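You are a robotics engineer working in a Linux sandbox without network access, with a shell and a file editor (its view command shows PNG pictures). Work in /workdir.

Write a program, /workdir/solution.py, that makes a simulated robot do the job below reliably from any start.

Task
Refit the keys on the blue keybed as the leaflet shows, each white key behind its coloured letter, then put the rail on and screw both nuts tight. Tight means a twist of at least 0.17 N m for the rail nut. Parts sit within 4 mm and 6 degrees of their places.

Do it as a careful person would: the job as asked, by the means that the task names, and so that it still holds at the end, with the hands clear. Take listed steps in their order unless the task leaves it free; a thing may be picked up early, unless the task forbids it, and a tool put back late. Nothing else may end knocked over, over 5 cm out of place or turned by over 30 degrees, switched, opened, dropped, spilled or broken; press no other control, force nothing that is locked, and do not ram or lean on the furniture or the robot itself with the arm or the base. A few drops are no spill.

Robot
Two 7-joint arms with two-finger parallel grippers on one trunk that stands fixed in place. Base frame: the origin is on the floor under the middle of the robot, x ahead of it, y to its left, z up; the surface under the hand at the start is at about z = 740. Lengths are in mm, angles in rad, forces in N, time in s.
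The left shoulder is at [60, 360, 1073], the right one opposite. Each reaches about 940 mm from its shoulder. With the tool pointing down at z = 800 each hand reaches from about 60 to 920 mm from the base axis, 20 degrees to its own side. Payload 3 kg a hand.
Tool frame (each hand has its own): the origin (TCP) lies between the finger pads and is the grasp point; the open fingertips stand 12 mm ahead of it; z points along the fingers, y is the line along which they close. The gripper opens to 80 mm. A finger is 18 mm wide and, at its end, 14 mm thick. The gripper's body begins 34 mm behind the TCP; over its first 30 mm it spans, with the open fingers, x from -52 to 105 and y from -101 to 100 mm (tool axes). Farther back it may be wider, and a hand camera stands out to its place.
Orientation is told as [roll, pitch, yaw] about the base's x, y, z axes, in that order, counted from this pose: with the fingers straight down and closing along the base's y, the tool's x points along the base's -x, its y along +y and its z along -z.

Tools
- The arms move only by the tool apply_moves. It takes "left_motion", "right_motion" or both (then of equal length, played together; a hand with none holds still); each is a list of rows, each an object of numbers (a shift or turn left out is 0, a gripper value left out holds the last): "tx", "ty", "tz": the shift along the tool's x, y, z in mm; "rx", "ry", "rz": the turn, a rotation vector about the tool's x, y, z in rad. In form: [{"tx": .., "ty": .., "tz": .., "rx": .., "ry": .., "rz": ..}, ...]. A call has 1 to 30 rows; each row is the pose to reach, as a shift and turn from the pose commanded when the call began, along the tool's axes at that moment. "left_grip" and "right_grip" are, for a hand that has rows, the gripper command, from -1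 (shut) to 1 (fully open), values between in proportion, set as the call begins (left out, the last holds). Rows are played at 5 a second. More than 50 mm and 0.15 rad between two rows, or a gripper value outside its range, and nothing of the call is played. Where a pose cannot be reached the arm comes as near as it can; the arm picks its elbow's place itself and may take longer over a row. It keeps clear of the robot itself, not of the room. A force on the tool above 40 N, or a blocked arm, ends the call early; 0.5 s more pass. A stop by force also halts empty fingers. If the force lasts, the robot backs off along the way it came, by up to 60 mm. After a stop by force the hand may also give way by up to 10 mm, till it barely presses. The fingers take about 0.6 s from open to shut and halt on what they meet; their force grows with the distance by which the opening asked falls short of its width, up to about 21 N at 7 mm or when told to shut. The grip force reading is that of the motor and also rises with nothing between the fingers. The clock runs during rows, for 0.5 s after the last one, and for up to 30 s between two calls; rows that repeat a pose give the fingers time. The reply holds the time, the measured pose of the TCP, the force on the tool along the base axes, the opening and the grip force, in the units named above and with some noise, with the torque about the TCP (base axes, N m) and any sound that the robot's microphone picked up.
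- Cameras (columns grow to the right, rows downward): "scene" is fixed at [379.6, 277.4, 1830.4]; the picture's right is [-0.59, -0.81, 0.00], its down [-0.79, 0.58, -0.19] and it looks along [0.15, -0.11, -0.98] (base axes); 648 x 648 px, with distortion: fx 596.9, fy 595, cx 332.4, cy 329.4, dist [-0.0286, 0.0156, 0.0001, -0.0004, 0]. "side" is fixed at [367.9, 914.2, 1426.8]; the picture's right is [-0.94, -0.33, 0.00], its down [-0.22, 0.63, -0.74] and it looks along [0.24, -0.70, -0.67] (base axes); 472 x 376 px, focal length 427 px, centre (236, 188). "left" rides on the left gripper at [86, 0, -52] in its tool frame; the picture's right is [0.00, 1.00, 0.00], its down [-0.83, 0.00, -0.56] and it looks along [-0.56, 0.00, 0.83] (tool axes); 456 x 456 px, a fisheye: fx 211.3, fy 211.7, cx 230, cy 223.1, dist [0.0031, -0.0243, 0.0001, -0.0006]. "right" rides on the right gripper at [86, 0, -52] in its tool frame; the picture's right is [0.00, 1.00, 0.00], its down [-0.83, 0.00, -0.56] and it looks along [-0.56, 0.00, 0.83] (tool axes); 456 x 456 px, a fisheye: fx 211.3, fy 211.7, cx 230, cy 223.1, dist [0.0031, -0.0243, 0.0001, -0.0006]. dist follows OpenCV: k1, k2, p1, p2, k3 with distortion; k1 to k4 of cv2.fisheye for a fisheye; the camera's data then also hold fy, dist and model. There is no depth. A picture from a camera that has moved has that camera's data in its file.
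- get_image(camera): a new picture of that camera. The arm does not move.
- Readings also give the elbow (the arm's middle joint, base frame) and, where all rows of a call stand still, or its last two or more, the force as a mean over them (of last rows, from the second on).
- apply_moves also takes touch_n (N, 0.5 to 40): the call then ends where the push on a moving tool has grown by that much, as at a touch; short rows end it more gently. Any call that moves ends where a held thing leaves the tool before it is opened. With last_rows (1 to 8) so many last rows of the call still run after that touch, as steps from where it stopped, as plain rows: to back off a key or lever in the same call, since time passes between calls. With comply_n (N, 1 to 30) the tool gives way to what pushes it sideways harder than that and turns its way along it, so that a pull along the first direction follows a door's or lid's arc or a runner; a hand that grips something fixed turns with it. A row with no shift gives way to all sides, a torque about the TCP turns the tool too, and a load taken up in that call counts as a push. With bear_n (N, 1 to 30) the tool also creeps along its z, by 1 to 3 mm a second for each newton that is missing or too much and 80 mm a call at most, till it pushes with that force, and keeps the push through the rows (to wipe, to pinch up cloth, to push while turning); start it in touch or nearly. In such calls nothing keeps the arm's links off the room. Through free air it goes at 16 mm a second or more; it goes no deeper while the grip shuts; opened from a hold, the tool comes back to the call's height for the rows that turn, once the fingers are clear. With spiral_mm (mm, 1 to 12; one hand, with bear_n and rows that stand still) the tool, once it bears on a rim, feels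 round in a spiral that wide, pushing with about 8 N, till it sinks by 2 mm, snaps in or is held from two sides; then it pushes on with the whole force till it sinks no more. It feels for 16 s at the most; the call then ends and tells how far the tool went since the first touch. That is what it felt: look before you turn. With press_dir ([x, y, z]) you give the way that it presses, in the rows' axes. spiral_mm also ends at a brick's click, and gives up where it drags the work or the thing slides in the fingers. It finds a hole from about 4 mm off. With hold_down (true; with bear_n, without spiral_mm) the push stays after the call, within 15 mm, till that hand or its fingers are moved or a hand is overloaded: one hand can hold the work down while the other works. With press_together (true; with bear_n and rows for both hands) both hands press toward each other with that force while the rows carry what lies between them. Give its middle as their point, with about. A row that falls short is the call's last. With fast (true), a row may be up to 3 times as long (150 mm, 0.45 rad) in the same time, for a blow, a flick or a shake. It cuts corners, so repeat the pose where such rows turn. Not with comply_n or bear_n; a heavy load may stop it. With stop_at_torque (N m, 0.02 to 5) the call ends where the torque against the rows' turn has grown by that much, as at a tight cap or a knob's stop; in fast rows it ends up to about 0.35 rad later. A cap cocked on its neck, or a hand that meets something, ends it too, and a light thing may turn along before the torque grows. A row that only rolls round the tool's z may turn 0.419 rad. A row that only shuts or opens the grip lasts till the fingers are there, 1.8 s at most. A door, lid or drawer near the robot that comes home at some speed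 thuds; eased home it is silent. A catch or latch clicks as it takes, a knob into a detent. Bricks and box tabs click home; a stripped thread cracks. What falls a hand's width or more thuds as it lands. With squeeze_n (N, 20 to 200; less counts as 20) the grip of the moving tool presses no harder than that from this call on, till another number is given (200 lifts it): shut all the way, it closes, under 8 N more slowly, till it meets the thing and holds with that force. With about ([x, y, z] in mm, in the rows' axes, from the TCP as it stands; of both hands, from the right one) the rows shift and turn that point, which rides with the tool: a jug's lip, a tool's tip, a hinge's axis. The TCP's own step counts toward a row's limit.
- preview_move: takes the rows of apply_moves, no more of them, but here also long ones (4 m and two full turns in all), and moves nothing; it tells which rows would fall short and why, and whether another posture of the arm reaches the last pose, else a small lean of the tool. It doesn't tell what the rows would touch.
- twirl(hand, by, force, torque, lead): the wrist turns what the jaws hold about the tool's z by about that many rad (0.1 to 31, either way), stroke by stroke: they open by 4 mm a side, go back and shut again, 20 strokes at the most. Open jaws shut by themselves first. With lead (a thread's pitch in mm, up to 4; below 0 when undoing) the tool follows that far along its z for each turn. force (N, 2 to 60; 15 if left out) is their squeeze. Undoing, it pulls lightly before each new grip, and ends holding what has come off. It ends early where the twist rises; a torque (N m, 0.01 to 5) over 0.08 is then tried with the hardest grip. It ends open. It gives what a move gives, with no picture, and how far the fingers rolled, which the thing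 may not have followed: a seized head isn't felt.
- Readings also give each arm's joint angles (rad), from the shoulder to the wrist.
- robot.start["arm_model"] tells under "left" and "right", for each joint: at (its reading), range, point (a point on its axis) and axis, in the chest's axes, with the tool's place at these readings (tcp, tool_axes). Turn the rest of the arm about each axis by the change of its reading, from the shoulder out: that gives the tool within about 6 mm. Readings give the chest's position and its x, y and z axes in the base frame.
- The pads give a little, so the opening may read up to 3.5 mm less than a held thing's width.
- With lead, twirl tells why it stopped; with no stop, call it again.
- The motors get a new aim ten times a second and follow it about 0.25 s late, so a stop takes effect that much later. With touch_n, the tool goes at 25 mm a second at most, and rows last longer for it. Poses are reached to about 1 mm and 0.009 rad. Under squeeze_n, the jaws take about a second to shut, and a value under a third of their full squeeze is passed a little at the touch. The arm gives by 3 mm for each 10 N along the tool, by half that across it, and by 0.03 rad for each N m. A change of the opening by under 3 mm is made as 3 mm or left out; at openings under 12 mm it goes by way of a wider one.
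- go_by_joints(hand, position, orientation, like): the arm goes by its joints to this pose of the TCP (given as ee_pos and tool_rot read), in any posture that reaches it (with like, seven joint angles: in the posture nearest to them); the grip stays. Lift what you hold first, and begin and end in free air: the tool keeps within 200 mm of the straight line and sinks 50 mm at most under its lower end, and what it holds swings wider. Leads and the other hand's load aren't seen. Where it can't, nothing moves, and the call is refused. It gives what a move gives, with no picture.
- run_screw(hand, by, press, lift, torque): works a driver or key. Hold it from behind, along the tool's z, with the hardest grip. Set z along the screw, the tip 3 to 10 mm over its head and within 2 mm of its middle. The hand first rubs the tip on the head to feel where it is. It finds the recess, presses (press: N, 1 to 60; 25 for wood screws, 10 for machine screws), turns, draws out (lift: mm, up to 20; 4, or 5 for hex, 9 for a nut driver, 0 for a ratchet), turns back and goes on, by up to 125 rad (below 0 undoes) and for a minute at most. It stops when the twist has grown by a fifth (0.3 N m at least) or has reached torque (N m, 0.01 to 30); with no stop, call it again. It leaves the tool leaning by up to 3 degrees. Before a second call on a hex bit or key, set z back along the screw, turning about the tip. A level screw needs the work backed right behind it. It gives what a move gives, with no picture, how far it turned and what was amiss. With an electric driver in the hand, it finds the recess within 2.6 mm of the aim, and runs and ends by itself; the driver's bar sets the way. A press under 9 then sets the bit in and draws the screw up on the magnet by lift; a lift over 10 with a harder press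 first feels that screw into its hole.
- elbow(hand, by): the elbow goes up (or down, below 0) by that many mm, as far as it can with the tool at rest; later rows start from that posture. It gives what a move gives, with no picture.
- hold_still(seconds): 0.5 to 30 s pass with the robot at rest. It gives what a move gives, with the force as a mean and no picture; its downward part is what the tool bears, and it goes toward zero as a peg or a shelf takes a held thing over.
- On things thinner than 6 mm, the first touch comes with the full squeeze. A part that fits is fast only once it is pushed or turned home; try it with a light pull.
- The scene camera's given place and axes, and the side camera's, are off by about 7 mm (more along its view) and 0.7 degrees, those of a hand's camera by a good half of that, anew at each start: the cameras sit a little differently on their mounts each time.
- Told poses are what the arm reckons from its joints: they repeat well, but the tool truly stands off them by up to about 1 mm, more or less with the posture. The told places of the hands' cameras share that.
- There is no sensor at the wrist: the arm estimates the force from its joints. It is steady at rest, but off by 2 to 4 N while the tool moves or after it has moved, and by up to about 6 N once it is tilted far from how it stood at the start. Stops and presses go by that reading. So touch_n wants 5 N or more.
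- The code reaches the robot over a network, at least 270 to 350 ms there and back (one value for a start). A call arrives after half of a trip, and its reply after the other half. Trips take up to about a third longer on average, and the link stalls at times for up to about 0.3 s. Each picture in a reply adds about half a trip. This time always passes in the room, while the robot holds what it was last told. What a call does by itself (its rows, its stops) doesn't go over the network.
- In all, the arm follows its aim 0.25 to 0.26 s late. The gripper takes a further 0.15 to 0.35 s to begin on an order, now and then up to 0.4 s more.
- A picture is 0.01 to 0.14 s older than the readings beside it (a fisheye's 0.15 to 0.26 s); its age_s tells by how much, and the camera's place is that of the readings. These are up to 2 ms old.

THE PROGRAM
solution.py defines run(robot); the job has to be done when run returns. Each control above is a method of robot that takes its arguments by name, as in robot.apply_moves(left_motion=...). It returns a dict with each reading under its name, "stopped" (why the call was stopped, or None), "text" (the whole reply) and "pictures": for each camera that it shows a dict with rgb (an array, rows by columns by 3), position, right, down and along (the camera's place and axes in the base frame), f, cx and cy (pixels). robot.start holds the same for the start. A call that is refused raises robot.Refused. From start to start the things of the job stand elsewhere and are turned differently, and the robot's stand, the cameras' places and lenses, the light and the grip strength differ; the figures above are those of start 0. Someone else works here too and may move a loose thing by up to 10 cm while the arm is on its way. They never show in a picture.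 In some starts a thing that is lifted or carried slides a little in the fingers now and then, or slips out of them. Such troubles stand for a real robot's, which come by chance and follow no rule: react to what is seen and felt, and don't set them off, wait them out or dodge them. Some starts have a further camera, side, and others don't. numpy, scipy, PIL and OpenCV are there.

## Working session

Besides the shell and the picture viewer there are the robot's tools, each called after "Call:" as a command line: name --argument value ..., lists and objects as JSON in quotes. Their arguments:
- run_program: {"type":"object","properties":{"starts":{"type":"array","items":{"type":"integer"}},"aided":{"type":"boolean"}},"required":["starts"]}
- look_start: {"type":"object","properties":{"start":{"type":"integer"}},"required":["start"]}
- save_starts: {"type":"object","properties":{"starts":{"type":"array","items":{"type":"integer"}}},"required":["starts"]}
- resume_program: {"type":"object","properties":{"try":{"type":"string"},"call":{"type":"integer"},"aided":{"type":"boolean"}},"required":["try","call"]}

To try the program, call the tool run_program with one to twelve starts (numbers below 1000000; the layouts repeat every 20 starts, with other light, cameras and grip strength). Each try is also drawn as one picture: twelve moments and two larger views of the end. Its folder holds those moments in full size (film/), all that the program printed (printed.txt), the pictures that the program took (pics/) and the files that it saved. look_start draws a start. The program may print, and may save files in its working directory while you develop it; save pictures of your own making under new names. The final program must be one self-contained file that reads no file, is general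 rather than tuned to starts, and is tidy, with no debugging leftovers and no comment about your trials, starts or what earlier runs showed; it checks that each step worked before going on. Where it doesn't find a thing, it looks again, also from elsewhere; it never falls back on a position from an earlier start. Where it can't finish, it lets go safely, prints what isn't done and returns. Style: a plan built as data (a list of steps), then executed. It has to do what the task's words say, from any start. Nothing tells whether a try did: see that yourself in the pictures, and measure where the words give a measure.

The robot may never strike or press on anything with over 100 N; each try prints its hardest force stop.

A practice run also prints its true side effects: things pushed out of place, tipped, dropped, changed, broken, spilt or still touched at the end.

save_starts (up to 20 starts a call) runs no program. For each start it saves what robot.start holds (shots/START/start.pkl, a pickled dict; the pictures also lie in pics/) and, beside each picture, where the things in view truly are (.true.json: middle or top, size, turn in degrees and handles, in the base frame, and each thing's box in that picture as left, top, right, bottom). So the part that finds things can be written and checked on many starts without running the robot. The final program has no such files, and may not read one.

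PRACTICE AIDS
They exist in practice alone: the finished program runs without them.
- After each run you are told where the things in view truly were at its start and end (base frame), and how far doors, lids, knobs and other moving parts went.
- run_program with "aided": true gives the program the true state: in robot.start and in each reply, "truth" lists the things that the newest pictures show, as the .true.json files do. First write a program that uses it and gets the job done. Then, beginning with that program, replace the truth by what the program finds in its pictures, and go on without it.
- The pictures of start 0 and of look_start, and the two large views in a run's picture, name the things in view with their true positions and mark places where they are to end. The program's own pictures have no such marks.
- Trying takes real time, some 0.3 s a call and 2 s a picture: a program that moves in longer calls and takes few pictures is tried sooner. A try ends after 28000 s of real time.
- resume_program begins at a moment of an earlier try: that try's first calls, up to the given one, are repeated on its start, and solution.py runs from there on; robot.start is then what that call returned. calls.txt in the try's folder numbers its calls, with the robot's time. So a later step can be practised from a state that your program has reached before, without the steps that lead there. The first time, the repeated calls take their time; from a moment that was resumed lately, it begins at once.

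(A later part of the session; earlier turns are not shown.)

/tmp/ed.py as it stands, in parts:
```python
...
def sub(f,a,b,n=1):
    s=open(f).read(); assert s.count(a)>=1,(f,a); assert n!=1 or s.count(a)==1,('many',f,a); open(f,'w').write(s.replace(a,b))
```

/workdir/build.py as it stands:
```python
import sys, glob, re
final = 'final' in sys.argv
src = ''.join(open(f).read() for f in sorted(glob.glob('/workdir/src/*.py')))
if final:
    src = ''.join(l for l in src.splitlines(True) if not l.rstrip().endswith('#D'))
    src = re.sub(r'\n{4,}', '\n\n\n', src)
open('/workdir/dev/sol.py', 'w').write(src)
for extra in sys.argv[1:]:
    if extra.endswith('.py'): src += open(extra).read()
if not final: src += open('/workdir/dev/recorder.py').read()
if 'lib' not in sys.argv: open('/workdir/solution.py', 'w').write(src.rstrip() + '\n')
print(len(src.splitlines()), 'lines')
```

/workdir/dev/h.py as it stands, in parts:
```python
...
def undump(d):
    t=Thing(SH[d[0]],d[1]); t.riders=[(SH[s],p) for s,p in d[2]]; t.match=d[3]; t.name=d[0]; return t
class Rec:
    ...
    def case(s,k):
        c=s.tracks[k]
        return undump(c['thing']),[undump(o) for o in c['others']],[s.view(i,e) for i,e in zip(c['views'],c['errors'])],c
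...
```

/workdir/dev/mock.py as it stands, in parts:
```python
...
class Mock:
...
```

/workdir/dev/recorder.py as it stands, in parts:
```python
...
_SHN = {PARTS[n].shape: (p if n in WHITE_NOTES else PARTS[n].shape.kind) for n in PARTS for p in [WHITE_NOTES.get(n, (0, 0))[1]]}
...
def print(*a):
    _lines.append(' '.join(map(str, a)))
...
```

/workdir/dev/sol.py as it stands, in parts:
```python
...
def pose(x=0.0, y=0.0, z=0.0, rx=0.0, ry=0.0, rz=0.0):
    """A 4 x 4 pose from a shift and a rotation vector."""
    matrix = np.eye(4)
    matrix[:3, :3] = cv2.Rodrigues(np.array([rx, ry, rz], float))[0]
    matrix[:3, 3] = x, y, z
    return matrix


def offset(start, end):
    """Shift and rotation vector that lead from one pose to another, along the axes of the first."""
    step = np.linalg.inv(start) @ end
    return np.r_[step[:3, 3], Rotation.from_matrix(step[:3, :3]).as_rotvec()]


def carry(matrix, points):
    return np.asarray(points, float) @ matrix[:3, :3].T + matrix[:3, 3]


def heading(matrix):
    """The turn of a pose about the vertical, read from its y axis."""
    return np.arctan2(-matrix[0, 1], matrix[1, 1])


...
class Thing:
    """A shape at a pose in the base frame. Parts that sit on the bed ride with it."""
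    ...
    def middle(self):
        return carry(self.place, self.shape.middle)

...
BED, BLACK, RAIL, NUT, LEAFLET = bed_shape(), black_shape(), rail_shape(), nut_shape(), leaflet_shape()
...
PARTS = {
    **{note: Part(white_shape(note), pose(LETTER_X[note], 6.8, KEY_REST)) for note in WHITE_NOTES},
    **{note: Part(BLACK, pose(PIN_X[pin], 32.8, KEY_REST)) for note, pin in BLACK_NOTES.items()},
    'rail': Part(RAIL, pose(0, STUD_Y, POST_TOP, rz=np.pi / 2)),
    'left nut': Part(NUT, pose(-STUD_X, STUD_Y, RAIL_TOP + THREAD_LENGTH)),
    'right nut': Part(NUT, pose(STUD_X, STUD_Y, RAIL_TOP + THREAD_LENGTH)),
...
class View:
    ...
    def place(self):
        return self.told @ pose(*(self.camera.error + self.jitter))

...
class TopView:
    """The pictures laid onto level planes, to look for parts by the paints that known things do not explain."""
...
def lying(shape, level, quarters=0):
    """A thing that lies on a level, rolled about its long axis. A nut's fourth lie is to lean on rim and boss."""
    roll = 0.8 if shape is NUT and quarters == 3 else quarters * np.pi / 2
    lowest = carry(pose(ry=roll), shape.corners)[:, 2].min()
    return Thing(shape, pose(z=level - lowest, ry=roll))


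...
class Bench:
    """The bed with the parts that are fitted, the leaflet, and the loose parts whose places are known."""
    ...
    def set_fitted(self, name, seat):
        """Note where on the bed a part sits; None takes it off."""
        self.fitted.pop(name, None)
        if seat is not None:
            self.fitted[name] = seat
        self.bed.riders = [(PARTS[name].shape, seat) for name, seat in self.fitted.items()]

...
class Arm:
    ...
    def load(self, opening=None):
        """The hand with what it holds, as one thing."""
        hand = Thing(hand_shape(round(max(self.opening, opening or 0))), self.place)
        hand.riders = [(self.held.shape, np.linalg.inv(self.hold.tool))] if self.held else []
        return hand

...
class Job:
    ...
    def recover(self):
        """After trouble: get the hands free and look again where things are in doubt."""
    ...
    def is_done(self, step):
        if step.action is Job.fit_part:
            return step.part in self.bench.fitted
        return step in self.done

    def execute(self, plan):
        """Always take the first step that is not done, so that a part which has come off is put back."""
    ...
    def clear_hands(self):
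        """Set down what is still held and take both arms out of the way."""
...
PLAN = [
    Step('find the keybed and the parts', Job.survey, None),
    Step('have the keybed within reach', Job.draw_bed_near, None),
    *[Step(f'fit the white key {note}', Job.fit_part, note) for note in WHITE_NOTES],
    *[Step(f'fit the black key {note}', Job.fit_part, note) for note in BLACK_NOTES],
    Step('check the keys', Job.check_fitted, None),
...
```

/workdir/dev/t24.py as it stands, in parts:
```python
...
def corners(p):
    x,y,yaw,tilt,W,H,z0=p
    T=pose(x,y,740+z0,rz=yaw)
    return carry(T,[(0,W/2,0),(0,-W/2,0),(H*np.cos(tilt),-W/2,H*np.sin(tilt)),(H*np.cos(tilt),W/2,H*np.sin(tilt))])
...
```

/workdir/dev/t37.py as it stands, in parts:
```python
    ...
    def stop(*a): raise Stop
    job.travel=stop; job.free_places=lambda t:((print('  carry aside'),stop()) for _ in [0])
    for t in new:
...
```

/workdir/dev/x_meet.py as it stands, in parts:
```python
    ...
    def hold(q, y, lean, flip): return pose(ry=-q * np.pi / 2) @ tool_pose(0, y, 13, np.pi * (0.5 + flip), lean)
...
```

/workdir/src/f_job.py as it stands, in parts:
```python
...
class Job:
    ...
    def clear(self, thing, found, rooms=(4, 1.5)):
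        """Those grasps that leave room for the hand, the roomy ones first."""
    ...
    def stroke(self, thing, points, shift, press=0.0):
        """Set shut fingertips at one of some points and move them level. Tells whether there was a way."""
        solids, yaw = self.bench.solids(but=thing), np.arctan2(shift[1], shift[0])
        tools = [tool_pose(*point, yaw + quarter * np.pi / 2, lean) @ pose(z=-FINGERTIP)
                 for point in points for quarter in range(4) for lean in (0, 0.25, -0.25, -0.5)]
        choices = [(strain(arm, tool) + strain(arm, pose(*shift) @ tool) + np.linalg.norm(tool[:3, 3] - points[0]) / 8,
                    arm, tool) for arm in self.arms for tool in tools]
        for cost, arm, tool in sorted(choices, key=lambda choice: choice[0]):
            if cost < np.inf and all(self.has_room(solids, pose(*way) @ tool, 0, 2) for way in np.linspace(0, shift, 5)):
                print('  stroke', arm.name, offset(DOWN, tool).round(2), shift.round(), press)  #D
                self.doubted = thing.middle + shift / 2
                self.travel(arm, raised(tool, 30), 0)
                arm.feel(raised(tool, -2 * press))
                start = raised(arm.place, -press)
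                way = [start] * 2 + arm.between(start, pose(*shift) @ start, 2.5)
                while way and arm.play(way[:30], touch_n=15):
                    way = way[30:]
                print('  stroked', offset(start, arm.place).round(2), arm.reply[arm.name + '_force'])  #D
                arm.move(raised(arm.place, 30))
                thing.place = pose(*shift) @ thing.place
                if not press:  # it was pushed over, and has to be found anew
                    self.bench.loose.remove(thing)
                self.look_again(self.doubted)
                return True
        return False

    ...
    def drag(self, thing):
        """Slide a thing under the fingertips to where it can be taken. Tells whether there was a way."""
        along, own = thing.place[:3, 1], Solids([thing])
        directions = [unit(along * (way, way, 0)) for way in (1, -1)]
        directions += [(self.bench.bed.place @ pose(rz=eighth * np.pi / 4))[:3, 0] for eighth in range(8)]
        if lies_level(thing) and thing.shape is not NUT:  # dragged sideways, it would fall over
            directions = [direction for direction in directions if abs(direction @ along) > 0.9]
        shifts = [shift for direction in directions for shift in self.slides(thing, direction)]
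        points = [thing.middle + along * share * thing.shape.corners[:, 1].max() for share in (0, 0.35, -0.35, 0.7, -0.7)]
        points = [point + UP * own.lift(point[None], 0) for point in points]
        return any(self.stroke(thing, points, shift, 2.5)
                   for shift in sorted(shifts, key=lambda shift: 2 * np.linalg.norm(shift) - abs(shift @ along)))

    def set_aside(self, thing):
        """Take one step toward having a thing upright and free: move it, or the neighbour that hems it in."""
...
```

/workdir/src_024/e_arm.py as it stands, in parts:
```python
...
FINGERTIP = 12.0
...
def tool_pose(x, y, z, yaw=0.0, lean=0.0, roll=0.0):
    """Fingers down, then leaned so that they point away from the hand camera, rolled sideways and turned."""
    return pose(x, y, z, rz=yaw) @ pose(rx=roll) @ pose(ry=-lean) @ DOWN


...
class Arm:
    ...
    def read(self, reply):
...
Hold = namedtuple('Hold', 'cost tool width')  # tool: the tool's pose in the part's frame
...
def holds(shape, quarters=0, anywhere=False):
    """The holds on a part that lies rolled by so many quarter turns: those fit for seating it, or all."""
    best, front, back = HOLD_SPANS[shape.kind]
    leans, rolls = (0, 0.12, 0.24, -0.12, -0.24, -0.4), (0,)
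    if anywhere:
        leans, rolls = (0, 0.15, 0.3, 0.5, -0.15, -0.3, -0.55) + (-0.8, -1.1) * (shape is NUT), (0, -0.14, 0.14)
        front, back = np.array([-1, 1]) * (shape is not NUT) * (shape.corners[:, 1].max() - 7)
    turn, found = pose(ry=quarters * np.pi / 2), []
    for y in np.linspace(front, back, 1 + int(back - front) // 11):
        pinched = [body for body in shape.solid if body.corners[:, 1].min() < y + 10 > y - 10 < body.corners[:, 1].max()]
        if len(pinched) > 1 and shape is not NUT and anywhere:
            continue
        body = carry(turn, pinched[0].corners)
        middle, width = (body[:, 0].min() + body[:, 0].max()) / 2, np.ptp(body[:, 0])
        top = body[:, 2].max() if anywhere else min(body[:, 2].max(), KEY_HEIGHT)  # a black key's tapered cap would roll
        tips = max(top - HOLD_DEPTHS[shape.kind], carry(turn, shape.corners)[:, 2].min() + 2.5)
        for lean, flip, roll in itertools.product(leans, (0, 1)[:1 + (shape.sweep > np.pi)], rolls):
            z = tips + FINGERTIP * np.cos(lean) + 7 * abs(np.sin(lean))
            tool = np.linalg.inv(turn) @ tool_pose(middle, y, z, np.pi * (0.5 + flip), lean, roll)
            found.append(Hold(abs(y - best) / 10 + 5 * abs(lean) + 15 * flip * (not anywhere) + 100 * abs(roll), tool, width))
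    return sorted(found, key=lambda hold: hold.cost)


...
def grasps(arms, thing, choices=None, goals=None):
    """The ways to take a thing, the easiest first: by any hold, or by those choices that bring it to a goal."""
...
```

```bash
cd /workdir; cat > dev/x_res.py <<'E'


# ---- development only: go on from a recorded state
import pickle
def run(robot):
    np.set_printoptions(precision=3, suppress=True, linewidth=200)
    name, k, extra, point, last = min(CASES, key=lambda case: abs(case[0] - robot.start['clock']))[1:]
    log = pickle.load(open(f'/workdir/runs/{name}/rec.pkl', 'rb')); f = log['finds'][k]
    shapes = {v: s for s, v in _SHN.items()}
    job = Job(robot); bench = job.bench; job.step = 'resume'
    things = [Thing(shapes[t[0]], t[1]) for t in f['things']]
    bench.bed, bench.leaflet, bench.loose = things[0], things[1], things[2:]
    for n in list(PARTS):
        if n in f['fitted'] or n in extra: bench.set_fitted(n, f['fitted'].get(n, PARTS[n].seat))
    for arm, i in zip(job.arms, (12, 1)):
        arm.camera.gain = log['views'][i]['gain']
        arm.camera.error = log['finds'][0]['errors'][i - 1]
    import glob
    files = sorted((p for p in glob.glob(f'/workdir/runs/{name}/pics/*.png') if '/000_' not in p), key=lambda p: int(p.split('/')[-1].split('_')[0]))
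    for view in log['views'][13:]:
        arm = job.arms['right' in files[view['n'] - 1].split('/')[-1]]
        arm.camera.gain, arm.camera.error = view['gain'], view['error']
    job.done = set(PLAN[:2]) | {step for step in PLAN if step.title == 'check the keys' and 'rail' in bench.fitted}
    job.doubted = np.array(point, float)
    job.recover()
    plan = PLAN[:[step.part for step in PLAN].index(last) + 1]
    job.execute(plan)
    job.clear_hands()
    left = [step.title for step in plan if not job.is_done(step)]
    print('Not done: ' + '; '.join(left) if left else 'Done: all')
CASES = [(271, '024_start235', 2, ['C'], (626, 186, 796), 'G'), (1061, '024_start235', 4, [], (778, -280, 831), 'right nut'),
         (1159, '024_start235', 8, [], (762, -13, 815), 'right nut')]
E
python3 build.py dev/x_res.py
```

```text
1902 lines
```

Call:
resume_program --try "024_start235" --call 130

```text
start 235: the program ran to its end; ended at 392 s after 50 calls; force stops 0; side effects: none; picture: runs/025_start235/film.png
truly, at the start (base frame, mm): blue keybed middle [692.0, 101.0, 781.0], turned -88.0 degrees; red dot key middle [620.0, -177.0, 759.0], turned -90.0 degrees; black key middle [617.0, 474.0, 764.0], turned -87.0 degrees; orange dot key middle [594.0, 426.0, 759.0], turned -87.0 degrees; black key middle [646.0, -130.0, 764.0], turned -90.0 degrees; yellow dot key middle [600.0, 285.0, 759.0], turned -87.0 degrees; green dot key middle [620.0, -317.0, 759.0], turned -90.0 degrees; black key middle [624.0, 334.0, 764.0], turned -87.0 degrees; teal dot key middle [589.0, 520.0, 759.0], turned -87.0 degrees; black key middle [646.0, -271.0, 764.0], turned -90.0 degrees; blue dot key middle [620.0, -83.0, 759.0], turned -90.0 degrees;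 black key middle [780.0, -144.0, 764.0], turned 0.0 degrees; purple dot key middle [620.0, -224.0, 759.0], turned -90.0 degrees; pink dot key middle [596.0, 379.0, 759.0], turned -87.0 degrees; key rail middle [754.0, 410.0, 763.0], turned -87.0 degrees; rail nut middle [780.0, -260.0, 756.0], turned -90.0 degrees
truly, at the end (base frame, mm): blue keybed middle [684.0, 98.0, 781.0], turned -92.0 degrees; red dot key middle [696.0, 180.0, 777.0], turned -92.0 degrees; black key middle [617.0, 474.0, 764.0], turned -87.0 degrees; orange dot key middle [694.0, 157.0, 777.0], turned -92.0 degrees; black key middle [646.0, -130.0, 764.0], turned -90.0 degrees; yellow dot key middle [693.0, 133.0, 777.0], turned -92.0 degrees; green dot key middle [693.0, 110.0, 777.0], turned -92.0 degrees; black key middle [624.0, 334.0, 764.0], turned -87.0 degrees; teal dot key middle [691.0, 86.0, 777.0], turned -92.0 degrees; black key middle [646.0, -271.0, 764.0], turned -90.0 degrees; blue dot key middle [620.0, -83.0, 759.0], turned -90.0 degrees; black key middle [780.0, -144.0, 764.0], turned 0.0 degrees; purple dot key middle [620.0, -224.0, 759.0], turned -90.0 degrees; pink dot key middle [596.0, 379.0, 759.0], turned -87.0 degrees; key rail middle [754.0, 410.0, 763.0], turned -87.0 degrees; rail nut middle [780.0, -260.0, 756.0], turned -90.0 degrees
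fit the white key C: the part is not to be seen
Done: all
real 129 cpu 37
```

```bash
cd /workdir; cat > dev/pl.sh <<'E'
grep -v "found False" /workdir/runs/$1/log.txt | sed -E 's/stopped in row ([0-9]+) \((left|right) hand\): the force on the tool changed by as much.*(\[[^]]*\])$/touch \3/; s/np.float64//g' | grep -v "^  elbow" | cut -c1-${3:-150} | awk "/^$2/,0"
E
bash dev/pl.sh 025_start235 | head -40
```

```text
  STOP left [635.8 187.6 819.7] stopped in row 20 (left hand): the held thing left the tool; the commanded pose is now the measured one [0.2, -1.8, 1.
  STOP right [ 401.3 -559.9 1020.8] stopped in row 20 (left hand): the held thing left the tool; the commanded pose is now the measured one [0.0, 0.0,
  look again [626. 186. 796.]
  review: off C ((0.11), -40, (1.6))
  found True white [625. 187. 782.] roll 0.0 pitch 0.13 92 0.95 1.0
fit the white key C 0 286
  aside to [504.377 137.069 739.729] -0.0 quarters (0, (0.0049412162045261296)) left [  1.68   5.53 -24.41   0.12   0.12  -1.57]
  pick left moved [-0.077  0.28  -0.152  0.002 -0.    -0.001] match 0.91 hold [  1.68   5.53 -24.41   0.12   0.12  -1.57] spare 185
  between [-0.066  0.183 -0.191  0.001  0.004 -0.   ] 0.9
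  grip 11.7 26.0
  STOP left [503.4 143.3 764. ] touch [-0.4, 0.6, 1.3]
  STOP left [503.3 143.3 764. ] touch [0.3, -0.1, 1.6]
fit the white key C: the part is not to be seen
fit the white key C 1 337
  look again None
  review: on C ((0.94), 47, (0.9))
fit the white key G 0 345
  pick right moved [ 0.348 -0.885  0.612  0.003  0.    -0.005] match 0.96 hold [  1.68 -14.   -23.5    0.     0.    -1.57] spare 141
  between [-0.223  0.012  0.067  0.002  0.001 -0.   ] 0.98
  grip 12.0 25.9
  held [-0.513  0.642  0.199  0.004 -0.004 -0.001] 0.81 bed [-0.073 -0.016  0.271 -0.001 -0.001  0.001] 0.8
  STOP right [677.3  89.4 808.9] touch [-0.3, 0.3, -1.0]
  down: rise 11.6 left [ 0.5 -0.4 -0.9] z 802.9 F [0.1, -0.2, 0.2]
  seated True ((0.98), 29, (1.1)) bed 0.76
Done: all
```

Call:
resume_program --try "024_start235" --call 523

```text
start 235: the program ran to its end; ended at 2088 s after 400 calls; force stops 1, the hardest at 40 N; side effects: none; picture: runs/026_start235/film.png
truly, at the start (base frame, mm): blue keybed middle [692.0, 101.0, 781.0], turned -88.0 degrees; red dot key middle [620.0, -177.0, 759.0], turned -90.0 degrees; black key middle [617.0, 474.0, 764.0], turned -87.0 degrees; orange dot key middle [594.0, 426.0, 759.0], turned -87.0 degrees; black key middle [646.0, -130.0, 764.0], turned -90.0 degrees; yellow dot key middle [600.0, 285.0, 759.0], turned -87.0 degrees; green dot key middle [620.0, -317.0, 759.0], turned -90.0 degrees; black key middle [624.0, 334.0, 764.0], turned -87.0 degrees; teal dot key middle [589.0, 520.0, 759.0], turned -87.0 degrees; black key middle [646.0, -271.0, 764.0], turned -90.0 degrees; blue dot key middle [620.0, -83.0, 759.0], turned -90.0 degrees; black key middle [780.0, -144.0, 764.0], turned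 0.0 degrees; purple dot key middle [620.0, -224.0, 759.0], turned -90.0 degrees; pink dot key middle [596.0, 379.0, 759.0], turned -87.0 degrees; key rail middle [754.0, 410.0, 763.0], turned -87.0 degrees; rail nut middle [780.0, -260.0, 756.0], turned -90.0 degrees
truly, at the end (base frame, mm): blue keybed middle [684.0, 98.0, 781.0], turned -92.0 degrees; red dot key middle [694.0, 180.0, 777.0], turned -92.0 degrees; black key middle [720.0, 169.0, 782.0], turned -92.0 degrees; orange dot key middle [694.0, 156.0, 777.0], turned -92.0 degrees; black key middle [718.0, 100.0, 782.0], turned -92.0 degrees; yellow dot key middle [693.0, 133.0, 777.0], turned -92.0 degrees; green dot key middle [693.0, 109.0, 777.0], turned -92.0 degrees; black key middle [719.0, 141.0, 782.0], turned -92.0 degrees; teal dot key middle [691.0, 86.0, 777.0], turned -92.0 degrees; black key middle [716.0, 47.0, 782.0], turned -92.0 degrees; blue dot key middle [691.0, 62.0, 777.0], turned -92.0 degrees; black key middle [717.0, 73.0, 782.0], turned -92.0 degrees; purple dot key middle [690.0, 39.0, 777.0], turned -92.0 degrees; pink dot key middle [689.0, 15.0, 777.0], turned -92.0 degrees; key rail middle [767.0, 95.0, 805.0], turned -92.0 degrees; rail nut middle [771.0, 203.0, 824.0], turned -63.0 degrees
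put the right nut on: the part is not between the fingers
put the rail on: the part is not to be seen
put the right nut on: the part cannot be taken where it lies
put the right nut on: the part cannot be taken where it lies
put the right nut on: the part is not to be seen
put the right nut on: the part is not to be seen
Done: all
real 1181 cpu 350
```

Call:
resume_program --try "024_start235" --call 586

```text
start 235: the program ran to its end; ended at 2192 s after 380 calls; force stops 0; side effects: none; picture: runs/027_start235/film.png
truly, at the start (base frame, mm): blue keybed middle [692.0, 101.0, 781.0], turned -88.0 degrees; red dot key middle [620.0, -177.0, 759.0], turned -90.0 degrees; black key middle [617.0, 474.0, 764.0], turned -87.0 degrees; orange dot key middle [594.0, 426.0, 759.0], turned -87.0 degrees; black key middle [646.0, -130.0, 764.0], turned -90.0 degrees; yellow dot key middle [600.0, 285.0, 759.0], turned -87.0 degrees; green dot key middle [620.0, -317.0, 759.0], turned -90.0 degrees; black key middle [624.0, 334.0, 764.0], turned -87.0 degrees; teal dot key middle [589.0, 520.0, 759.0], turned -87.0 degrees; black key middle [646.0, -271.0, 764.0], turned -90.0 degrees; blue dot key middle [620.0, -83.0, 759.0], turned -90.0 degrees; black key middle [780.0, -144.0, 764.0], turned 0.0 degrees; purple dot key middle [620.0, -224.0, 759.0], turned -90.0 degrees; pink dot key middle [596.0, 379.0, 759.0], turned -87.0 degrees; key rail middle [754.0, 410.0, 763.0], turned -87.0 degrees; rail nut middle [780.0, -260.0, 756.0], turned -90.0 degrees
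truly, at the end (base frame, mm): blue keybed middle [684.0, 98.0, 781.0], turned -92.0 degrees; red dot key middle [694.0, 180.0, 777.0], turned -92.0 degrees; black key middle [617.0, 474.0, 764.0], turned -87.0 degrees; orange dot key middle [694.0, 156.0, 777.0], turned -92.0 degrees; black key middle [717.0, 100.0, 782.0], turned -92.0 degrees; yellow dot key middle [693.0, 133.0, 777.0], turned -92.0 degrees; green dot key middle [693.0, 109.0, 777.0], turned -92.0 degrees; black key middle [720.0, 141.0, 782.0], turned -91.0 degrees; teal dot key middle [691.0, 86.0, 777.0], turned -92.0 degrees; black key middle [716.0, 47.0, 782.0], turned -92.0 degrees; blue dot key middle [691.0, 63.0, 777.0], turned -92.0 degrees; black key middle [717.0, 73.0, 782.0], turned -92.0 degrees; purple dot key middle [690.0, 39.0, 777.0], turned -92.0 degrees; pink dot key middle [688.0, 15.0, 777.0], turned -92.0 degrees; key rail middle [766.0, 95.0, 805.0], turned -92.0 degrees; rail nut middle [770.0, 203.0, 824.0], turned -64.0 degrees
put the rail on: the part is not to be seen
fit the white key high C: C sharp seems to have come off its seat
put the right nut on: the part cannot be taken where it lies
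put the right nut on: the part is not to be seen
put the right nut on: the part is not to be seen
put the right nut on: the part cannot be taken where it lies
put the right nut on: the part is not to be seen
put the right nut on: the part is not to be seen
put the right nut on: the part cannot be taken where it lies
put the right nut on: the part cannot be taken where it lies
put the right nut on: the part is not to be seen
put the right nut on: the part cannot be taken where it lies
Not done: put the right nut on
real 1309 cpu 407
```

```bash
cd /workdir; bash dev/pl.sh 026_start235 | head -110
```

```text
  look again [ 778. -280.  831.]
  found True nut [685. -92. 748.] roll 0.06 pitch -0.01 11 0.77 0.93
put the right nut on 0 1080
  pick right moved [ 0.599 -0.189  0.22   0.    -0.002 -0.001] match 0.86 hold [  0.     0.   -16.25  -0.09  -0.09  -1.57] spare 134
put the right nut on: the part is not between the fingers
put the right nut on 1 1091
  look again [684.939 -91.785 747.731]
  review: off left nut ((0.02), -19, (0.3))
  found True nut [784. -38. 746.] roll 0.76 pitch 0.11 7 0.65 0.98
  review: off rail ((0.13), -27, (1.0))
put the rail on 0 1119
put the rail on: the part is not to be seen
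put the rail on 1 1119
  look again None
  review: off high C ((0.02), -51, (1.0))
  review: off C sharp ((0.37), -3, (2.2))
  review: off D sharp ((0.25), -5, (1.2))
  review: off F sharp ((0.18), -14, (1.9))
  found True white [599. 374. 749.] roll 0.01 pitch 0.0 117 0.98 0.9
  found True black [ 646. -129.  749.] roll -0.01 pitch -0.0 112 0.9 1.0
  found True rail [755. 410. 756.] roll 0.01 pitch -0.01 89 0.92 0.99
  found True black [624. 334. 749.] roll -0.01 pitch -0.0 78 0.79 0.93
  found True black [618. 475. 749.] roll 0.0 pitch 0.0 67 0.96 1.0
fit the white key high C 0 1193
  pick left moved [ 0.16   0.037 -0.166 -0.003 -0.001 -0.001] match 0.98 hold [  0.   -26.   -24.25  -0.09  -0.09  -1.57] spare 228
  between [-0.371  0.495  0.489  0.003  0.007  0.   ] 0.95
  grip 22.2 26.0
  held [-0.518  0.123  0.303  0.002 -0.004 -0.003] 0.87 bed [-0.444 -0.124 -0.023 -0.001  0.     0.001] 0.83
  down: rise 12.3 left [-0.4 -0.3 -0.4] z 803.5 F [-0.2, -2.1, 0.8]
  seated True ((0.98), 29, (1.4)) bed 0.82
fit the black key C sharp 0 1250
  pick left moved [-0.232  0.309 -0.592 -0.001  0.     0.006] match 0.85 hold [  0.    15.   -23.5    0.     0.    -1.57] spare 214
  between [-0.383  0.218  0.053  0.001  0.001 -0.007] 0.95
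  grip 11.8 25.8
  held [-0.554 -0.126  0.623 -0.006 -0.007  0.002] 0.71 bed [-0.068  0.009 -0.05   0.002 -0.001 -0.003] 0.85
  down: rise 12.0 left [-0.1  0.1  0.1] z 802.1 F [0.1, 0.4, 1.0]
  seated True ((0.84), 8, (0.4)) bed 0.82
fit the black key D sharp 0 1280
  pick left moved [ 0.11   0.163 -0.298 -0.    -0.    -0.002] match 0.81 hold [  0.    37.   -23.5    0.     0.    -1.57] spare 197
  between [-0.365  0.087 -0.255  0.001 -0.001 -0.002] 0.91
  grip 12.0 25.8
  held [-1.461 -0.105 -1.123  0.026 -0.01   0.007] 0.76 bed [-0.186 -0.351 -0.183  0.001 -0.001 -0.002] 0.8
  down: rise 12.3 left [ 0.4 -0.2  0.6] z 801.6 F [1.1, -0.9, 0.7]
  seated True ((0.75), 6, (0.3)) bed 0.83
fit the black key F sharp 0 1305
  pick left moved [-0.512  0.415 -0.978 -0.001 -0.001 -0.002] match 0.87 hold [  0.    37.   -24.82  -0.19  -0.19  -1.56] spare 41
  between [ 0.22   0.223  0.634  0.001 -0.009  0.001] 0.85
  grip 12.0 26.3
  held [-0.516 -0.323  0.504 -0.002 -0.005  0.001] 0.72 bed [-0.06  -0.479 -0.004  0.    -0.    -0.002] 0.83
  down: rise 13.0 left [-0.3 -0.3 -0.8] z 804.8 F [-0.7, -0.4, 1.0]
  seated True ((0.82), 7, (0.5)) bed 0.85
check the keys 0 1328
put the rail on 2 1333
  pick left moved [-0.746 -0.236  0.114 -0.003 -0.     0.003] match 0.9 hold [  0.     5.77 -14.5    0.     0.    -1.57] spare 102
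  between [-0.387 -0.184  0.88   0.018 -0.003 -3.14 ] 0.77
  grip 31.4 25.7
  held [-0.811 -0.194  1.578 -0.007 -0.002  0.002] 0.73 bed [ 0.428 -0.26   0.135  0.001  0.    -0.001] 0.81
  held [-0.031  0.328 -0.188 -0.     0.     0.   ] 0.71 bed [-0.09  -0.039 -0.039  0.001 -0.     0.   ] 0.86
  down: rise -1.5 left [ 0.1  0.3 -1.3] z 812.3 F [1.0, 0.3, 2.6]
  seated True ((0.68), 7, (1.0)) bed 0.68
put the left nut on 0 1367
  pick left moved [-0.264  0.322  0.032  0.    -0.    -0.   ] match 0.89 hold [  0.     0.   -15.5    0.     0.    -1.57] spare 27
  between [ 0.141 -0.797  1.19  -0.064 -0.005  2.801] 0.92
  grip 23.6 25.8
  held [-0.04   0.132  1.661  0.003 -0.003 -0.   ] 0.89 bed [ 0.463 -0.137  0.235  0.001 -0.    -0.003] 0.67
  STOP left [770.9 202.9 837.6] touch [-1.4, -0.4, 1.0]
  STOP left [770.9 202.9 837.1] touch [-0.6, -1.3, 0.4]
  STOP left [770.1 203.2 831.6] stopped in row 2 (left hand): it sank and bears again, or is held from two sides; the commanded pose is now the measur
  down: rise -1.5 left [ 1.4 -0.4 -1.9] z 831.6 F [-0.2, -0.4, 0.8]
  seated True ((0.84), 9, (0.4)) bed 0.73
put the right nut on 2 1404
  stroke right [-777.47  -46.84 -770.7    -0.4     0.39    1.57] [-152.    6.    0.] 2.5
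  STOP right [778.3 -47.3 777.4] touch [1.1, -0.6, 3.8]
  STOP right [778.2 -47.4 777.4] touch [1.7, -0.1, 1.7]
  stroked [   0.07 -151.91    0.69    0.      0.      0.  ] [2.2, 0.7, 0.9]
  look again [705.68  -39.917 751.018]
  found True nut [764. -43. 740.] roll -0.03 pitch -0.02 14 0.77 1.0
  stroke right [-763.95  -57.19 -764.4    -0.4     0.39    1.57] [-136.    5.    0.] 2.5
  STOP right [764.8 -57.8 763.9] touch [-0.7, 1.8, 1.5]
  STOP right [764.3 -57.5 763.8] touch [-0.2, 1.3, 1.9]
  stroked [   0.21 -133.66   -2.98   -0.01   -0.     -0.  ] [9.3, -0.6, 10.0]
  SHORT right [ 1.08  4.05 -5.23 -0.01  0.   -0.  ] [627. -52. 789.] [-0.017, 0.752, 0.494, 1.955, 0.405, 0.337, 1.566]
  look again [696.209 -40.389 746.813]
  found True nut [694. -34. 740.] roll -0.01 pitch -0.0 19 0.77 1.0
  stroke right [-693.99  -48.02 -764.47   -0.4     0.39    1.57] [-128.    5.    0.] 2.5
  STOP right [694.2 -47.3 766.5] touch [-0.2, 0.6, 1.5]
  STOP right [694.2 -47.6 766.3] touch [0.0, -1.3, 1.0]
  stroked [  -0.59 -127.86   -0.3     0.     -0.     -0.  ] [1.8, -0.1, -0.3]
  look again [630.169 -31.407 747.084]
  found True nut [686. -30. 742.] roll 0.43 pitch 0.02 16 0.74 1.0
put the right nut on: the part cannot be taken where it lies
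put the right nut on 3 1604
  look again [686.208 -33.15  748.647]
  found True nut [686. -30. 743.] roll -0.45 pitch 0.08 7 0.72 1.0
put the right nut on: the part cannot be taken where it lies
put the right nut on 4 1645
  look again [686.278 -33.308 749.112]
  untangled right [-0.236, -0.717, 0.044, 2.726, 0.033, 1.133, -0.216]
put the right nut on: the part is not to be seen
put the right nut on 5 1714
  look again None
  look again [686.63  -33.581 748.135]
put the right nut on: the part is not to be seen
put the right nut on 6 1838
  look again None
  found True nut [686. -31. 742.] roll -0.41 pitch -0.13 26 0.76 1.0
  stroke right [-678.57  -36.9  -766.67    0.      0.      0.04] [-104.    4.    0.] 2.5
  STOP right [678.8 -37.1 766.1] touch [-0.3, -0.6, 2.0]
  STOP right [679.  -37.  766.1] touch [-0.1, -1.3, 1.6]
  stroked [103.28   0.27  -2.5   -0.    -0.    -0.  ] [1.9, -1.1, 12.9]
```

```bash
cd /workdir; bash dev/pl.sh 027_start235 | head -90
```

```text
  look again [762. -13. 815.]
  review: off left nut ((0.02), -19, (0.0))
  found True nut [687. -92. 749.] roll 0.11 pitch 0.03 32 0.86 0.94
  found True nut [762. -43. 740.] roll 0.01 pitch 0.01 17 0.81 1.0
  review: off rail ((0.13), -27, (0.7))
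put the rail on 0 1180
put the rail on: the part is not to be seen
put the rail on 1 1180
  look again None
  review: off high C ((0.02), -50, (1.7))
  review: off D sharp ((0.23), -6, (1.2))
  review: off F sharp ((0.19), -13, (1.9))
  found True white [599. 374. 749.] roll 0.01 pitch 0.0 118 0.99 0.88
  found True black [ 646. -129.  749.] roll -0.01 pitch -0.0 113 0.9 1.0
  found True rail [755. 411. 756.] roll 0.01 pitch -0.01 87 0.91 0.99
  found True black [624. 334. 749.] roll -0.01 pitch -0.0 87 0.82 0.91
fit the white key high C 0 1254
  pick left moved [ 0.107  0.292 -0.008 -0.002 -0.001 -0.001] match 0.98 hold [  0.   -26.   -24.25  -0.09  -0.09  -1.57] spare 228
  between [-0.174  0.174  0.223  0.003  0.009  0.001] 0.95
  grip 22.2 25.9
  held [-0.665 -0.098  0.426  0.002 -0.006 -0.003] 0.86 bed [-0.327 -0.334  0.034 -0.001  0.     0.   ] 0.81
  down: rise 12.4 left [ 0.1 -0.5  0.4] z 802.8 F [-0.5, 0.7, 0.5]
  seated True ((0.97), 28, (1.2)) bed 0.77
fit the white key high C: C sharp seems to have come off its seat
fit the black key D sharp 0 1294
  look again [688.85   15.638 779.157]
  pick left moved [ 0.233  0.084 -0.363 -0.    -0.001  0.004] match 0.75 hold [  0.    37.   -23.5    0.     0.    -1.57] spare 197
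  between [-0.48   0.257 -0.427  0.001 -0.004 -0.007] 0.86
  grip 11.9 25.8
  held [-1.256  0.183 -0.844  0.026 -0.01  -0.005] 0.79 bed [-0.038  0.194  0.005  0.002 -0.001 -0.002] 0.75
  down: rise 12.6 left [-0.3  0.2 -0.2] z 802.4 F [-0.2, -0.3, 0.0]
  seated True ((0.68), 4, (0.6)) bed 0.79
fit the black key F sharp 0 1326
  pick left moved [-0.511  0.619 -0.992 -0.001 -0.    -0.001] match 0.88 hold [  0.    37.   -24.82  -0.19  -0.19  -1.56] spare 41
  between [ 0.182 -0.08   0.751  0.001 -0.006  0.   ] 0.83
  grip 11.9 26.2
  held [-0.251 -0.135  0.43  -0.002 -0.005  0.005] 0.72 bed [-0.162  0.003  0.004  0.     0.    -0.003] 0.73
  down: rise 12.2 left [-1.  -0.2 -0.8] z 804.9 F [0.6, 0.7, 0.5]
  seated True ((0.74), 6, (0.5)) bed 0.79
check the keys 0 1351
put the rail on 2 1356
  pick left moved [-0.874 -0.192  0.147 -0.002 -0.002  0.004] match 0.95 hold [  0.     5.77 -14.5    0.     0.    -1.57] spare 102
  between [-0.097  0.02   0.514 -0.008  0.005  3.141] 0.75
  grip 31.4 25.4
  held [-0.577  0.105  1.094 -0.007 -0.002 -0.001] 0.7 bed [ 0.681 -0.222  0.176  0.001  0.001 -0.001] 0.83
  down: rise -1.5 left [ 0.1  0.  -1.2] z 811.8 F [0.1, -0.5, 2.1]
  seated True ((0.67), 7, (0.9)) bed 0.64
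put the left nut on 0 1388
  pick left moved [ 0.104 -0.422  0.012 -0.    -0.002  0.   ] match 0.89 hold [  0.     0.   -15.5    0.     0.    -1.57] spare 27
  between [-0.931 -0.513  0.846  0.01   0.096  0.367] 0.91
  grip 23.6 25.7
  held [-0.968  0.251  1.108  0.012 -0.005 -0.   ] 0.77 bed [ 0.787  0.519  0.118  0.001  0.    -0.003] 0.63
  STOP left [770.8 202.5 837.8] touch [-0.1, 1.0, 1.3]
  STOP left [771.  202.6 837.3] touch [-0.1, 0.5, 0.1]
  STOP left [769.6 203.5 832.3] stopped in row 2 (left hand): it sank and bears again, or is held from two sides; the commanded pose is now the measur
  down: rise -1.5 left [ 1.5 -0.9 -1.6] z 832.3 F [0.6, -0.1, 1.0]
  seated True ((0.85), 9, (0.3)) bed 0.75
put the right nut on 0 1426
put the right nut on: the part cannot be taken where it lies
put the right nut on 1 1426
  look again [761.97  -43.319 746.88 ]
put the right nut on: the part is not to be seen
put the right nut on 2 1454
  look again None
  found True nut [762. -44. 740.] roll -0.02 pitch -0.08 11 0.8 1.0
  stroke right [-760.45  -57.82 -764.94   -0.4     0.39    1.57] [-136.    5.    0.] 2.5
  STOP right [760.6 -58.1 764. ] touch [0.7, -0.8, 3.7]
  STOP right [760.6 -58.3 764. ] touch [0.9, -0.8, 2.6]
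  STOP right [685.3 -55.6 764. ] touch [0.2, 0.9, 1.6]
  stroked [  1.3  -75.35  -1.99  -0.    -0.    -0.  ] [0.2, 0.9, 1.6]
  look again [694.253 -41.294 746.81 ]
put the right nut on: the part is not to be seen
put the right nut on 3 1612
  look again None
  found True nut [762. -39. 740.] roll 0.02 pitch -0.07 10 0.79 1.0
put the right nut on: the part cannot be taken where it lies
put the right nut on 4 1689
  look again [762.625 -38.869 746.533]
put the right nut on: the part is not to be seen
put the right nut on 5 1741
  look again None
  look again [762.409 -38.927 746.869]
  SHORT left [ 2.17 -2.33 -2.8  -0.01  0.   -0.01] [ 402.  562. 1017.] [-0.134, -0.421, -0.4, 2.621, -0.194, 0.918, -0.391]
put the right nut on: the part is not to be seen
put the right nut on 6 1869
  look again None
  found True nut [763. -38. 739.] roll -0.01 pitch 0.02 20 0.75 1.0
put the right nut on: the part cannot be taken where it lies
put the right nut on 7 1947
  look again [762.712 -38.576 746.459]
```

```bash
cd /workdir; python3 - <<'E'
exec(open('/tmp/ed.py').read())
E_,F='src/e_arm.py','src/f_job.py'
sub(E_,"""    leans, rolls = (0, 0.12, 0.24, -0.12, -0.24, -0.4), (0,)
    if anywhere:
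        leans, rolls = (0, 0.15, 0.3, 0.5, -0.15, -0.3, -0.55) + (-0.8, -1.1) * (shape is NUT), (0, -0.14, 0.14)
        front, back = np.array([-1, 1]) * (shape is not NUT) * (shape.corners[:, 1].max() - 7)
""","""    leans, rolls, rises = (0, 0.12, 0.24, -0.12, -0.24, -0.4), (0,), (0,)
    if anywhere:
        leans, rolls = (0, 0.15, 0.3, 0.5, -0.15, -0.3, -0.55), (0, -0.14, 0.14)
        front, back = np.array([-1, 1]) * (shape is not NUT) * (shape.corners[:, 1].max() - 7)
    if anywhere and shape is NUT:
        leans, rises = leans + (-0.65, -0.8, -1.1), (0, 4.5)
""")
sub(E_,"""        for lean, flip, roll in itertools.product(leans, (0, 1)[:1 + (shape.sweep > np.pi)], rolls):
            z = tips + FINGERTIP * np.cos(lean) + 7 * abs(np.sin(lean))
            tool = np.linalg.inv(turn) @ tool_pose(middle, y, z, np.pi * (0.5 + flip), lean, roll)
            found.append(Hold(abs(y - best) / 10 + 5 * abs(lean) + 15 * flip * (not anywhere) + 100 * abs(roll), tool, width))
""","""        for lean, flip, roll, rise in itertools.product(leans, (0, 1)[:1 + (shape.sweep > np.pi)], rolls, rises):
            z = tips + rise + FINGERTIP * np.cos(lean) + 7 * abs(np.sin(lean))
            tool = np.linalg.inv(turn) @ tool_pose(middle, y, z, np.pi * (0.5 + flip), lean, roll)
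            cost = abs(y - best) / 10 + 5 * abs(lean) + 15 * flip * (not anywhere) + 100 * abs(roll) + 3 * rise
            found.append(Hold(cost, tool, width))
""")
sub(F,"""        tools = [tool_pose(*point, yaw + quarter * np.pi / 2, lean) @ pose(z=-FINGERTIP)
                 for point in points for quarter in range(4) for lean in (0, 0.25, -0.25, -0.5)]
""","""        edge = 9 * (press > 0)  # leaning fingers press with their lower edge
        tools = [tool_pose(*point, yaw + quarter * np.pi / 2, lean) @ pose(-edge * np.sign(lean), 0, -FINGERTIP)
                 for point in points for quarter in range(4) for lean in (0, 0.25, -0.25, -0.5, -0.7)]
""")
sub(F,"""        points = [thing.middle + along * share * thing.shape.corners[:, 1].max() for share in (0, 0.35, -0.35, 0.7, -0.7)]
""","""        shares = (0,) if thing.shape is NUT else (0, 0.35, -0.35, 0.7, -0.7)
        points = [thing.middle + along * share * thing.shape.corners[:, 1].max() for share in shares]
""")
E
python3 build.py lib; cd dev; cat > t46.py <<'E'
# plan set_aside for a nut put at places round the bed
from fd import *
import mock
class Stop(Exception): pass
r=Rec('027_start235'); k=len(r.log['finds'])-2
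k=[i for i,f in enumerate(r.log['finds']) if len(f['views'])==14][-1]
f=r.log['finds'][k]; V=[r.view(i,e) for i,e in zip(f['views'],f['errors'])]
for v,i in zip(V,f['views']): v.rgb=v.rgb/v.camera.gain*r.log['views'][i]['gain']
T=[undump(t) for t in f['things']]; b=Bench(); b.bed,b.leaflet=T[:2]; b.fitted=dict(f['fitted']); b.top=TopView(V,f['low'],f['high'],b.things)
m=mock.Mock(15); job=Job(m); job.bench=b; sol.print=print
print('bed',b.bed.place[:3,3],heading(b.bed.place),'leaflet',offset(b.bed.place,b.leaflet.place).round(2))
def stop(*a): raise Stop
job.travel=stop; job.free_places=lambda t:((print('  carry aside'),stop()) for _ in [0])
for x,y,q in eval(sys.argv[1]):
    t=lying(NUT,b.level,q); t.place=pose(*carry(b.bed.place,(x,y,0))[:2],rz=0.3)@t.place; b.loose=[t]; t0=time.time()
    g=next(job.clear(t,grasps(job.arms,t)),None)
    print(x,y,q,t.middle.round(),g and (g.arm.name,round(g.cost,1),round(np.arccos(abs(g.hold.tool[2,2])),2),g.hold.tool[2,3].round(1)))
    try: job.set_aside(t)
    except (Stop,Trouble) as e: print('  ->',repr(e),round(time.time()-t0),'s')
E
python3 t46.py "[(x,y,0) for x in (133,140) for y in (100,80,50,0,-60)]" > /tmp/a.txt & python3 t46.py "[(x,y,q) for x in (-135,135) for y in (80,0) for q in (1,2,3)]+[(0,-122,0),(100,122,0),(0,122,0)]" > /tmp/b.txt; wait; cat /tmp/a.txt /tmp/b.txt | sed 's/np.float64//g' | tr -s ' ' | tr '\n' ' ' | sed 's/ s /\n/g'
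```

```text
1875 lines
bed [685.482 98.402 740.099] -1.6042961716468473 leaflet [ 8. 187.5 -0.22 0. -0. 1.67] 133 100 0 [781. -38. 747.] None  -> Trouble('the part cannot be taken where it lies') 27
133 80 0 [761. -37. 747.] None  -> Trouble('the part cannot be taken where it lies') 27
133 50 0 [731. -36. 747.] None  -> Trouble('the part cannot be taken where it lies') 34
133 0 0 [681. -35. 747.] None  stroke right [-681. -35.37 -769.08 -0.56 0.54 1.53] [-112. 4. 0.] 2.5  -> Stop() 37
133 -60 0 [621. -33. 747.] ('right', (0.3), (0.0), (15.5))  carry aside  -> Stop() 3
140 100 0 [781. -45. 747.] ('right', (26.8), (0.65), (21.8))  carry aside  -> Stop() 2
140 80 0 [761. -44. 747.] ('right', (25.3), (0.65), (21.8))  carry aside  -> Stop() 2
140 50 0 [731. -43. 747.] ('right', (25.2), (0.65), (21.8))  carry aside  -> Stop() 3
140 0 0 [681. -42. 747.] ('right', (25.2), (0.65), (21.8))  carry aside  -> Stop() 4
140 -60 0 [621. -40. 747.] ('left', (2.3), (0.15), (16.4))  carry aside  -> Stop() 2
bed [685.482 98.402 740.099] -1.6042961716468473 leaflet [ 8. 187.5 -0.22 0. -0. 1.67] -135 80 1 [777. 233. 752.] None  -> Trouble('the part cannot be taken where it lies') 9
-135 80 2 [770. 231. 747.] None  -> Trouble('the part cannot be taken where it lies') 36
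-135 80 3 [775. 232. 750.] None  -> Trouble('the part cannot be taken where it lies') 7
-135 0 1 [697. 235. 752.] None  stroke left [-723.57 246.82 -770.33 0.16 -0.22 1.26] [-34. -11. 0.] 0.0  -> Stop() 0
-135 0 2 [690. 233. 747.] None  stroke left [-689.75 234.14 -769.18 0.65 0.48 -1.78] [-7. 23. 0.] 2.5  -> Stop() 28
-135 0 3 [695. 235. 750.] None  stroke left [-721.66 246.23 -769.32 0.16 -0.22 1.26] [-34. -11. 0.] 0.0  -> Stop() 0
135 80 1 [768. -37. 752.] None  -> Trouble('the part cannot be taken where it lies') 3
135 80 2 [761. -39. 747.] None  stroke right [-760.89 -40.05 -769.18 -0.56 0.54 1.53] [-136. 5. 0.] 2.5  -> Stop() 28
135 80 3 [766. -38. 750.] None  -> Trouble('the part cannot be taken where it lies') 5
135 0 1 [688. -34. 752.] None  -> Trouble('the part cannot be taken where it lies') 4
135 0 2 [681. -37. 747.] None  stroke right [-680.93 -37.37 -769.18 -0.56 0.54 1.53] [-56. 2. 0.] 2.5  -> Stop() 34
135 0 3 [686. -35. 750.] None  stroke right [-685.76 -35.87 -774.98 -0.56 0.54 1.53] [-136. 5. 0.] 2.5  -> Stop() 7
0 -122 0 [564. 102. 747.] ('left', (14.8), (0.0), (20.0))  carry aside  -> Stop() 3
100 122 0 [804. -6. 747.] None  -> Trouble('the part cannot be taken where it lies') 19
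0 122 0 [807. 94. 747.] None  -> Trouble('the part cannot be taken where it lies') 34
```

```bash
cd /workdir; ls; wc -l src/*.py; ls runs | tail -20; cat build.py; cat /tmp/ed.py; free -m
```

```text
build.py
dev
pics
runs
shots
solution.py
src
src_011
src_013
src_019
src_021
src_023
src_024
start0
v
   49 src/a_head.py
  259 src/b_shapes.py
  305 src/c_vision.py
  252 src/d_bench.py
  308 src/e_arm.py
  649 src/f_job.py
 1822 total
023_start203
023_start204
023_start205
023_start206
023_start207
023_start210
023_start213
023_start214
023_start217
024_start220
024_start222
024_start224
024_start225
024_start234
024_start235
024_start237
024_start239
025_start235
026_start235
027_start235
import sys, glob, re
final = 'final' in sys.argv
src = ''.join(open(f).read() for f in sorted(glob.glob('/workdir/src/*.py')))
if final:
    src = ''.join(l for l in src.splitlines(True) if not l.rstrip().endswith('#D'))
    src = re.sub(r'\n{4,}', '\n\n\n', src)
open('/workdir/dev/sol.py', 'w').write(src)
for extra in sys.argv[1:]:
    if extra.endswith('.py'): src += open(extra).read()
if not final: src += open('/workdir/dev/recorder.py').read()
if 'lib' not in sys.argv: open('/workdir/solution.py', 'w').write(src.rstrip() + '\n')
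print(len(src.splitlines()), 'lines')
import re
def sub(f,a,b,n=1):
    s=open(f).read(); assert s.count(a)>=1,(f,a); assert n!=1 or s.count(a)==1,('many',f,a); open(f,'w').write(s.replace(a,b))
               total        used        free      shared  buff/cache   available
Mem:            3984         339        3624          13         255        3644
Swap:              0           0           0
```

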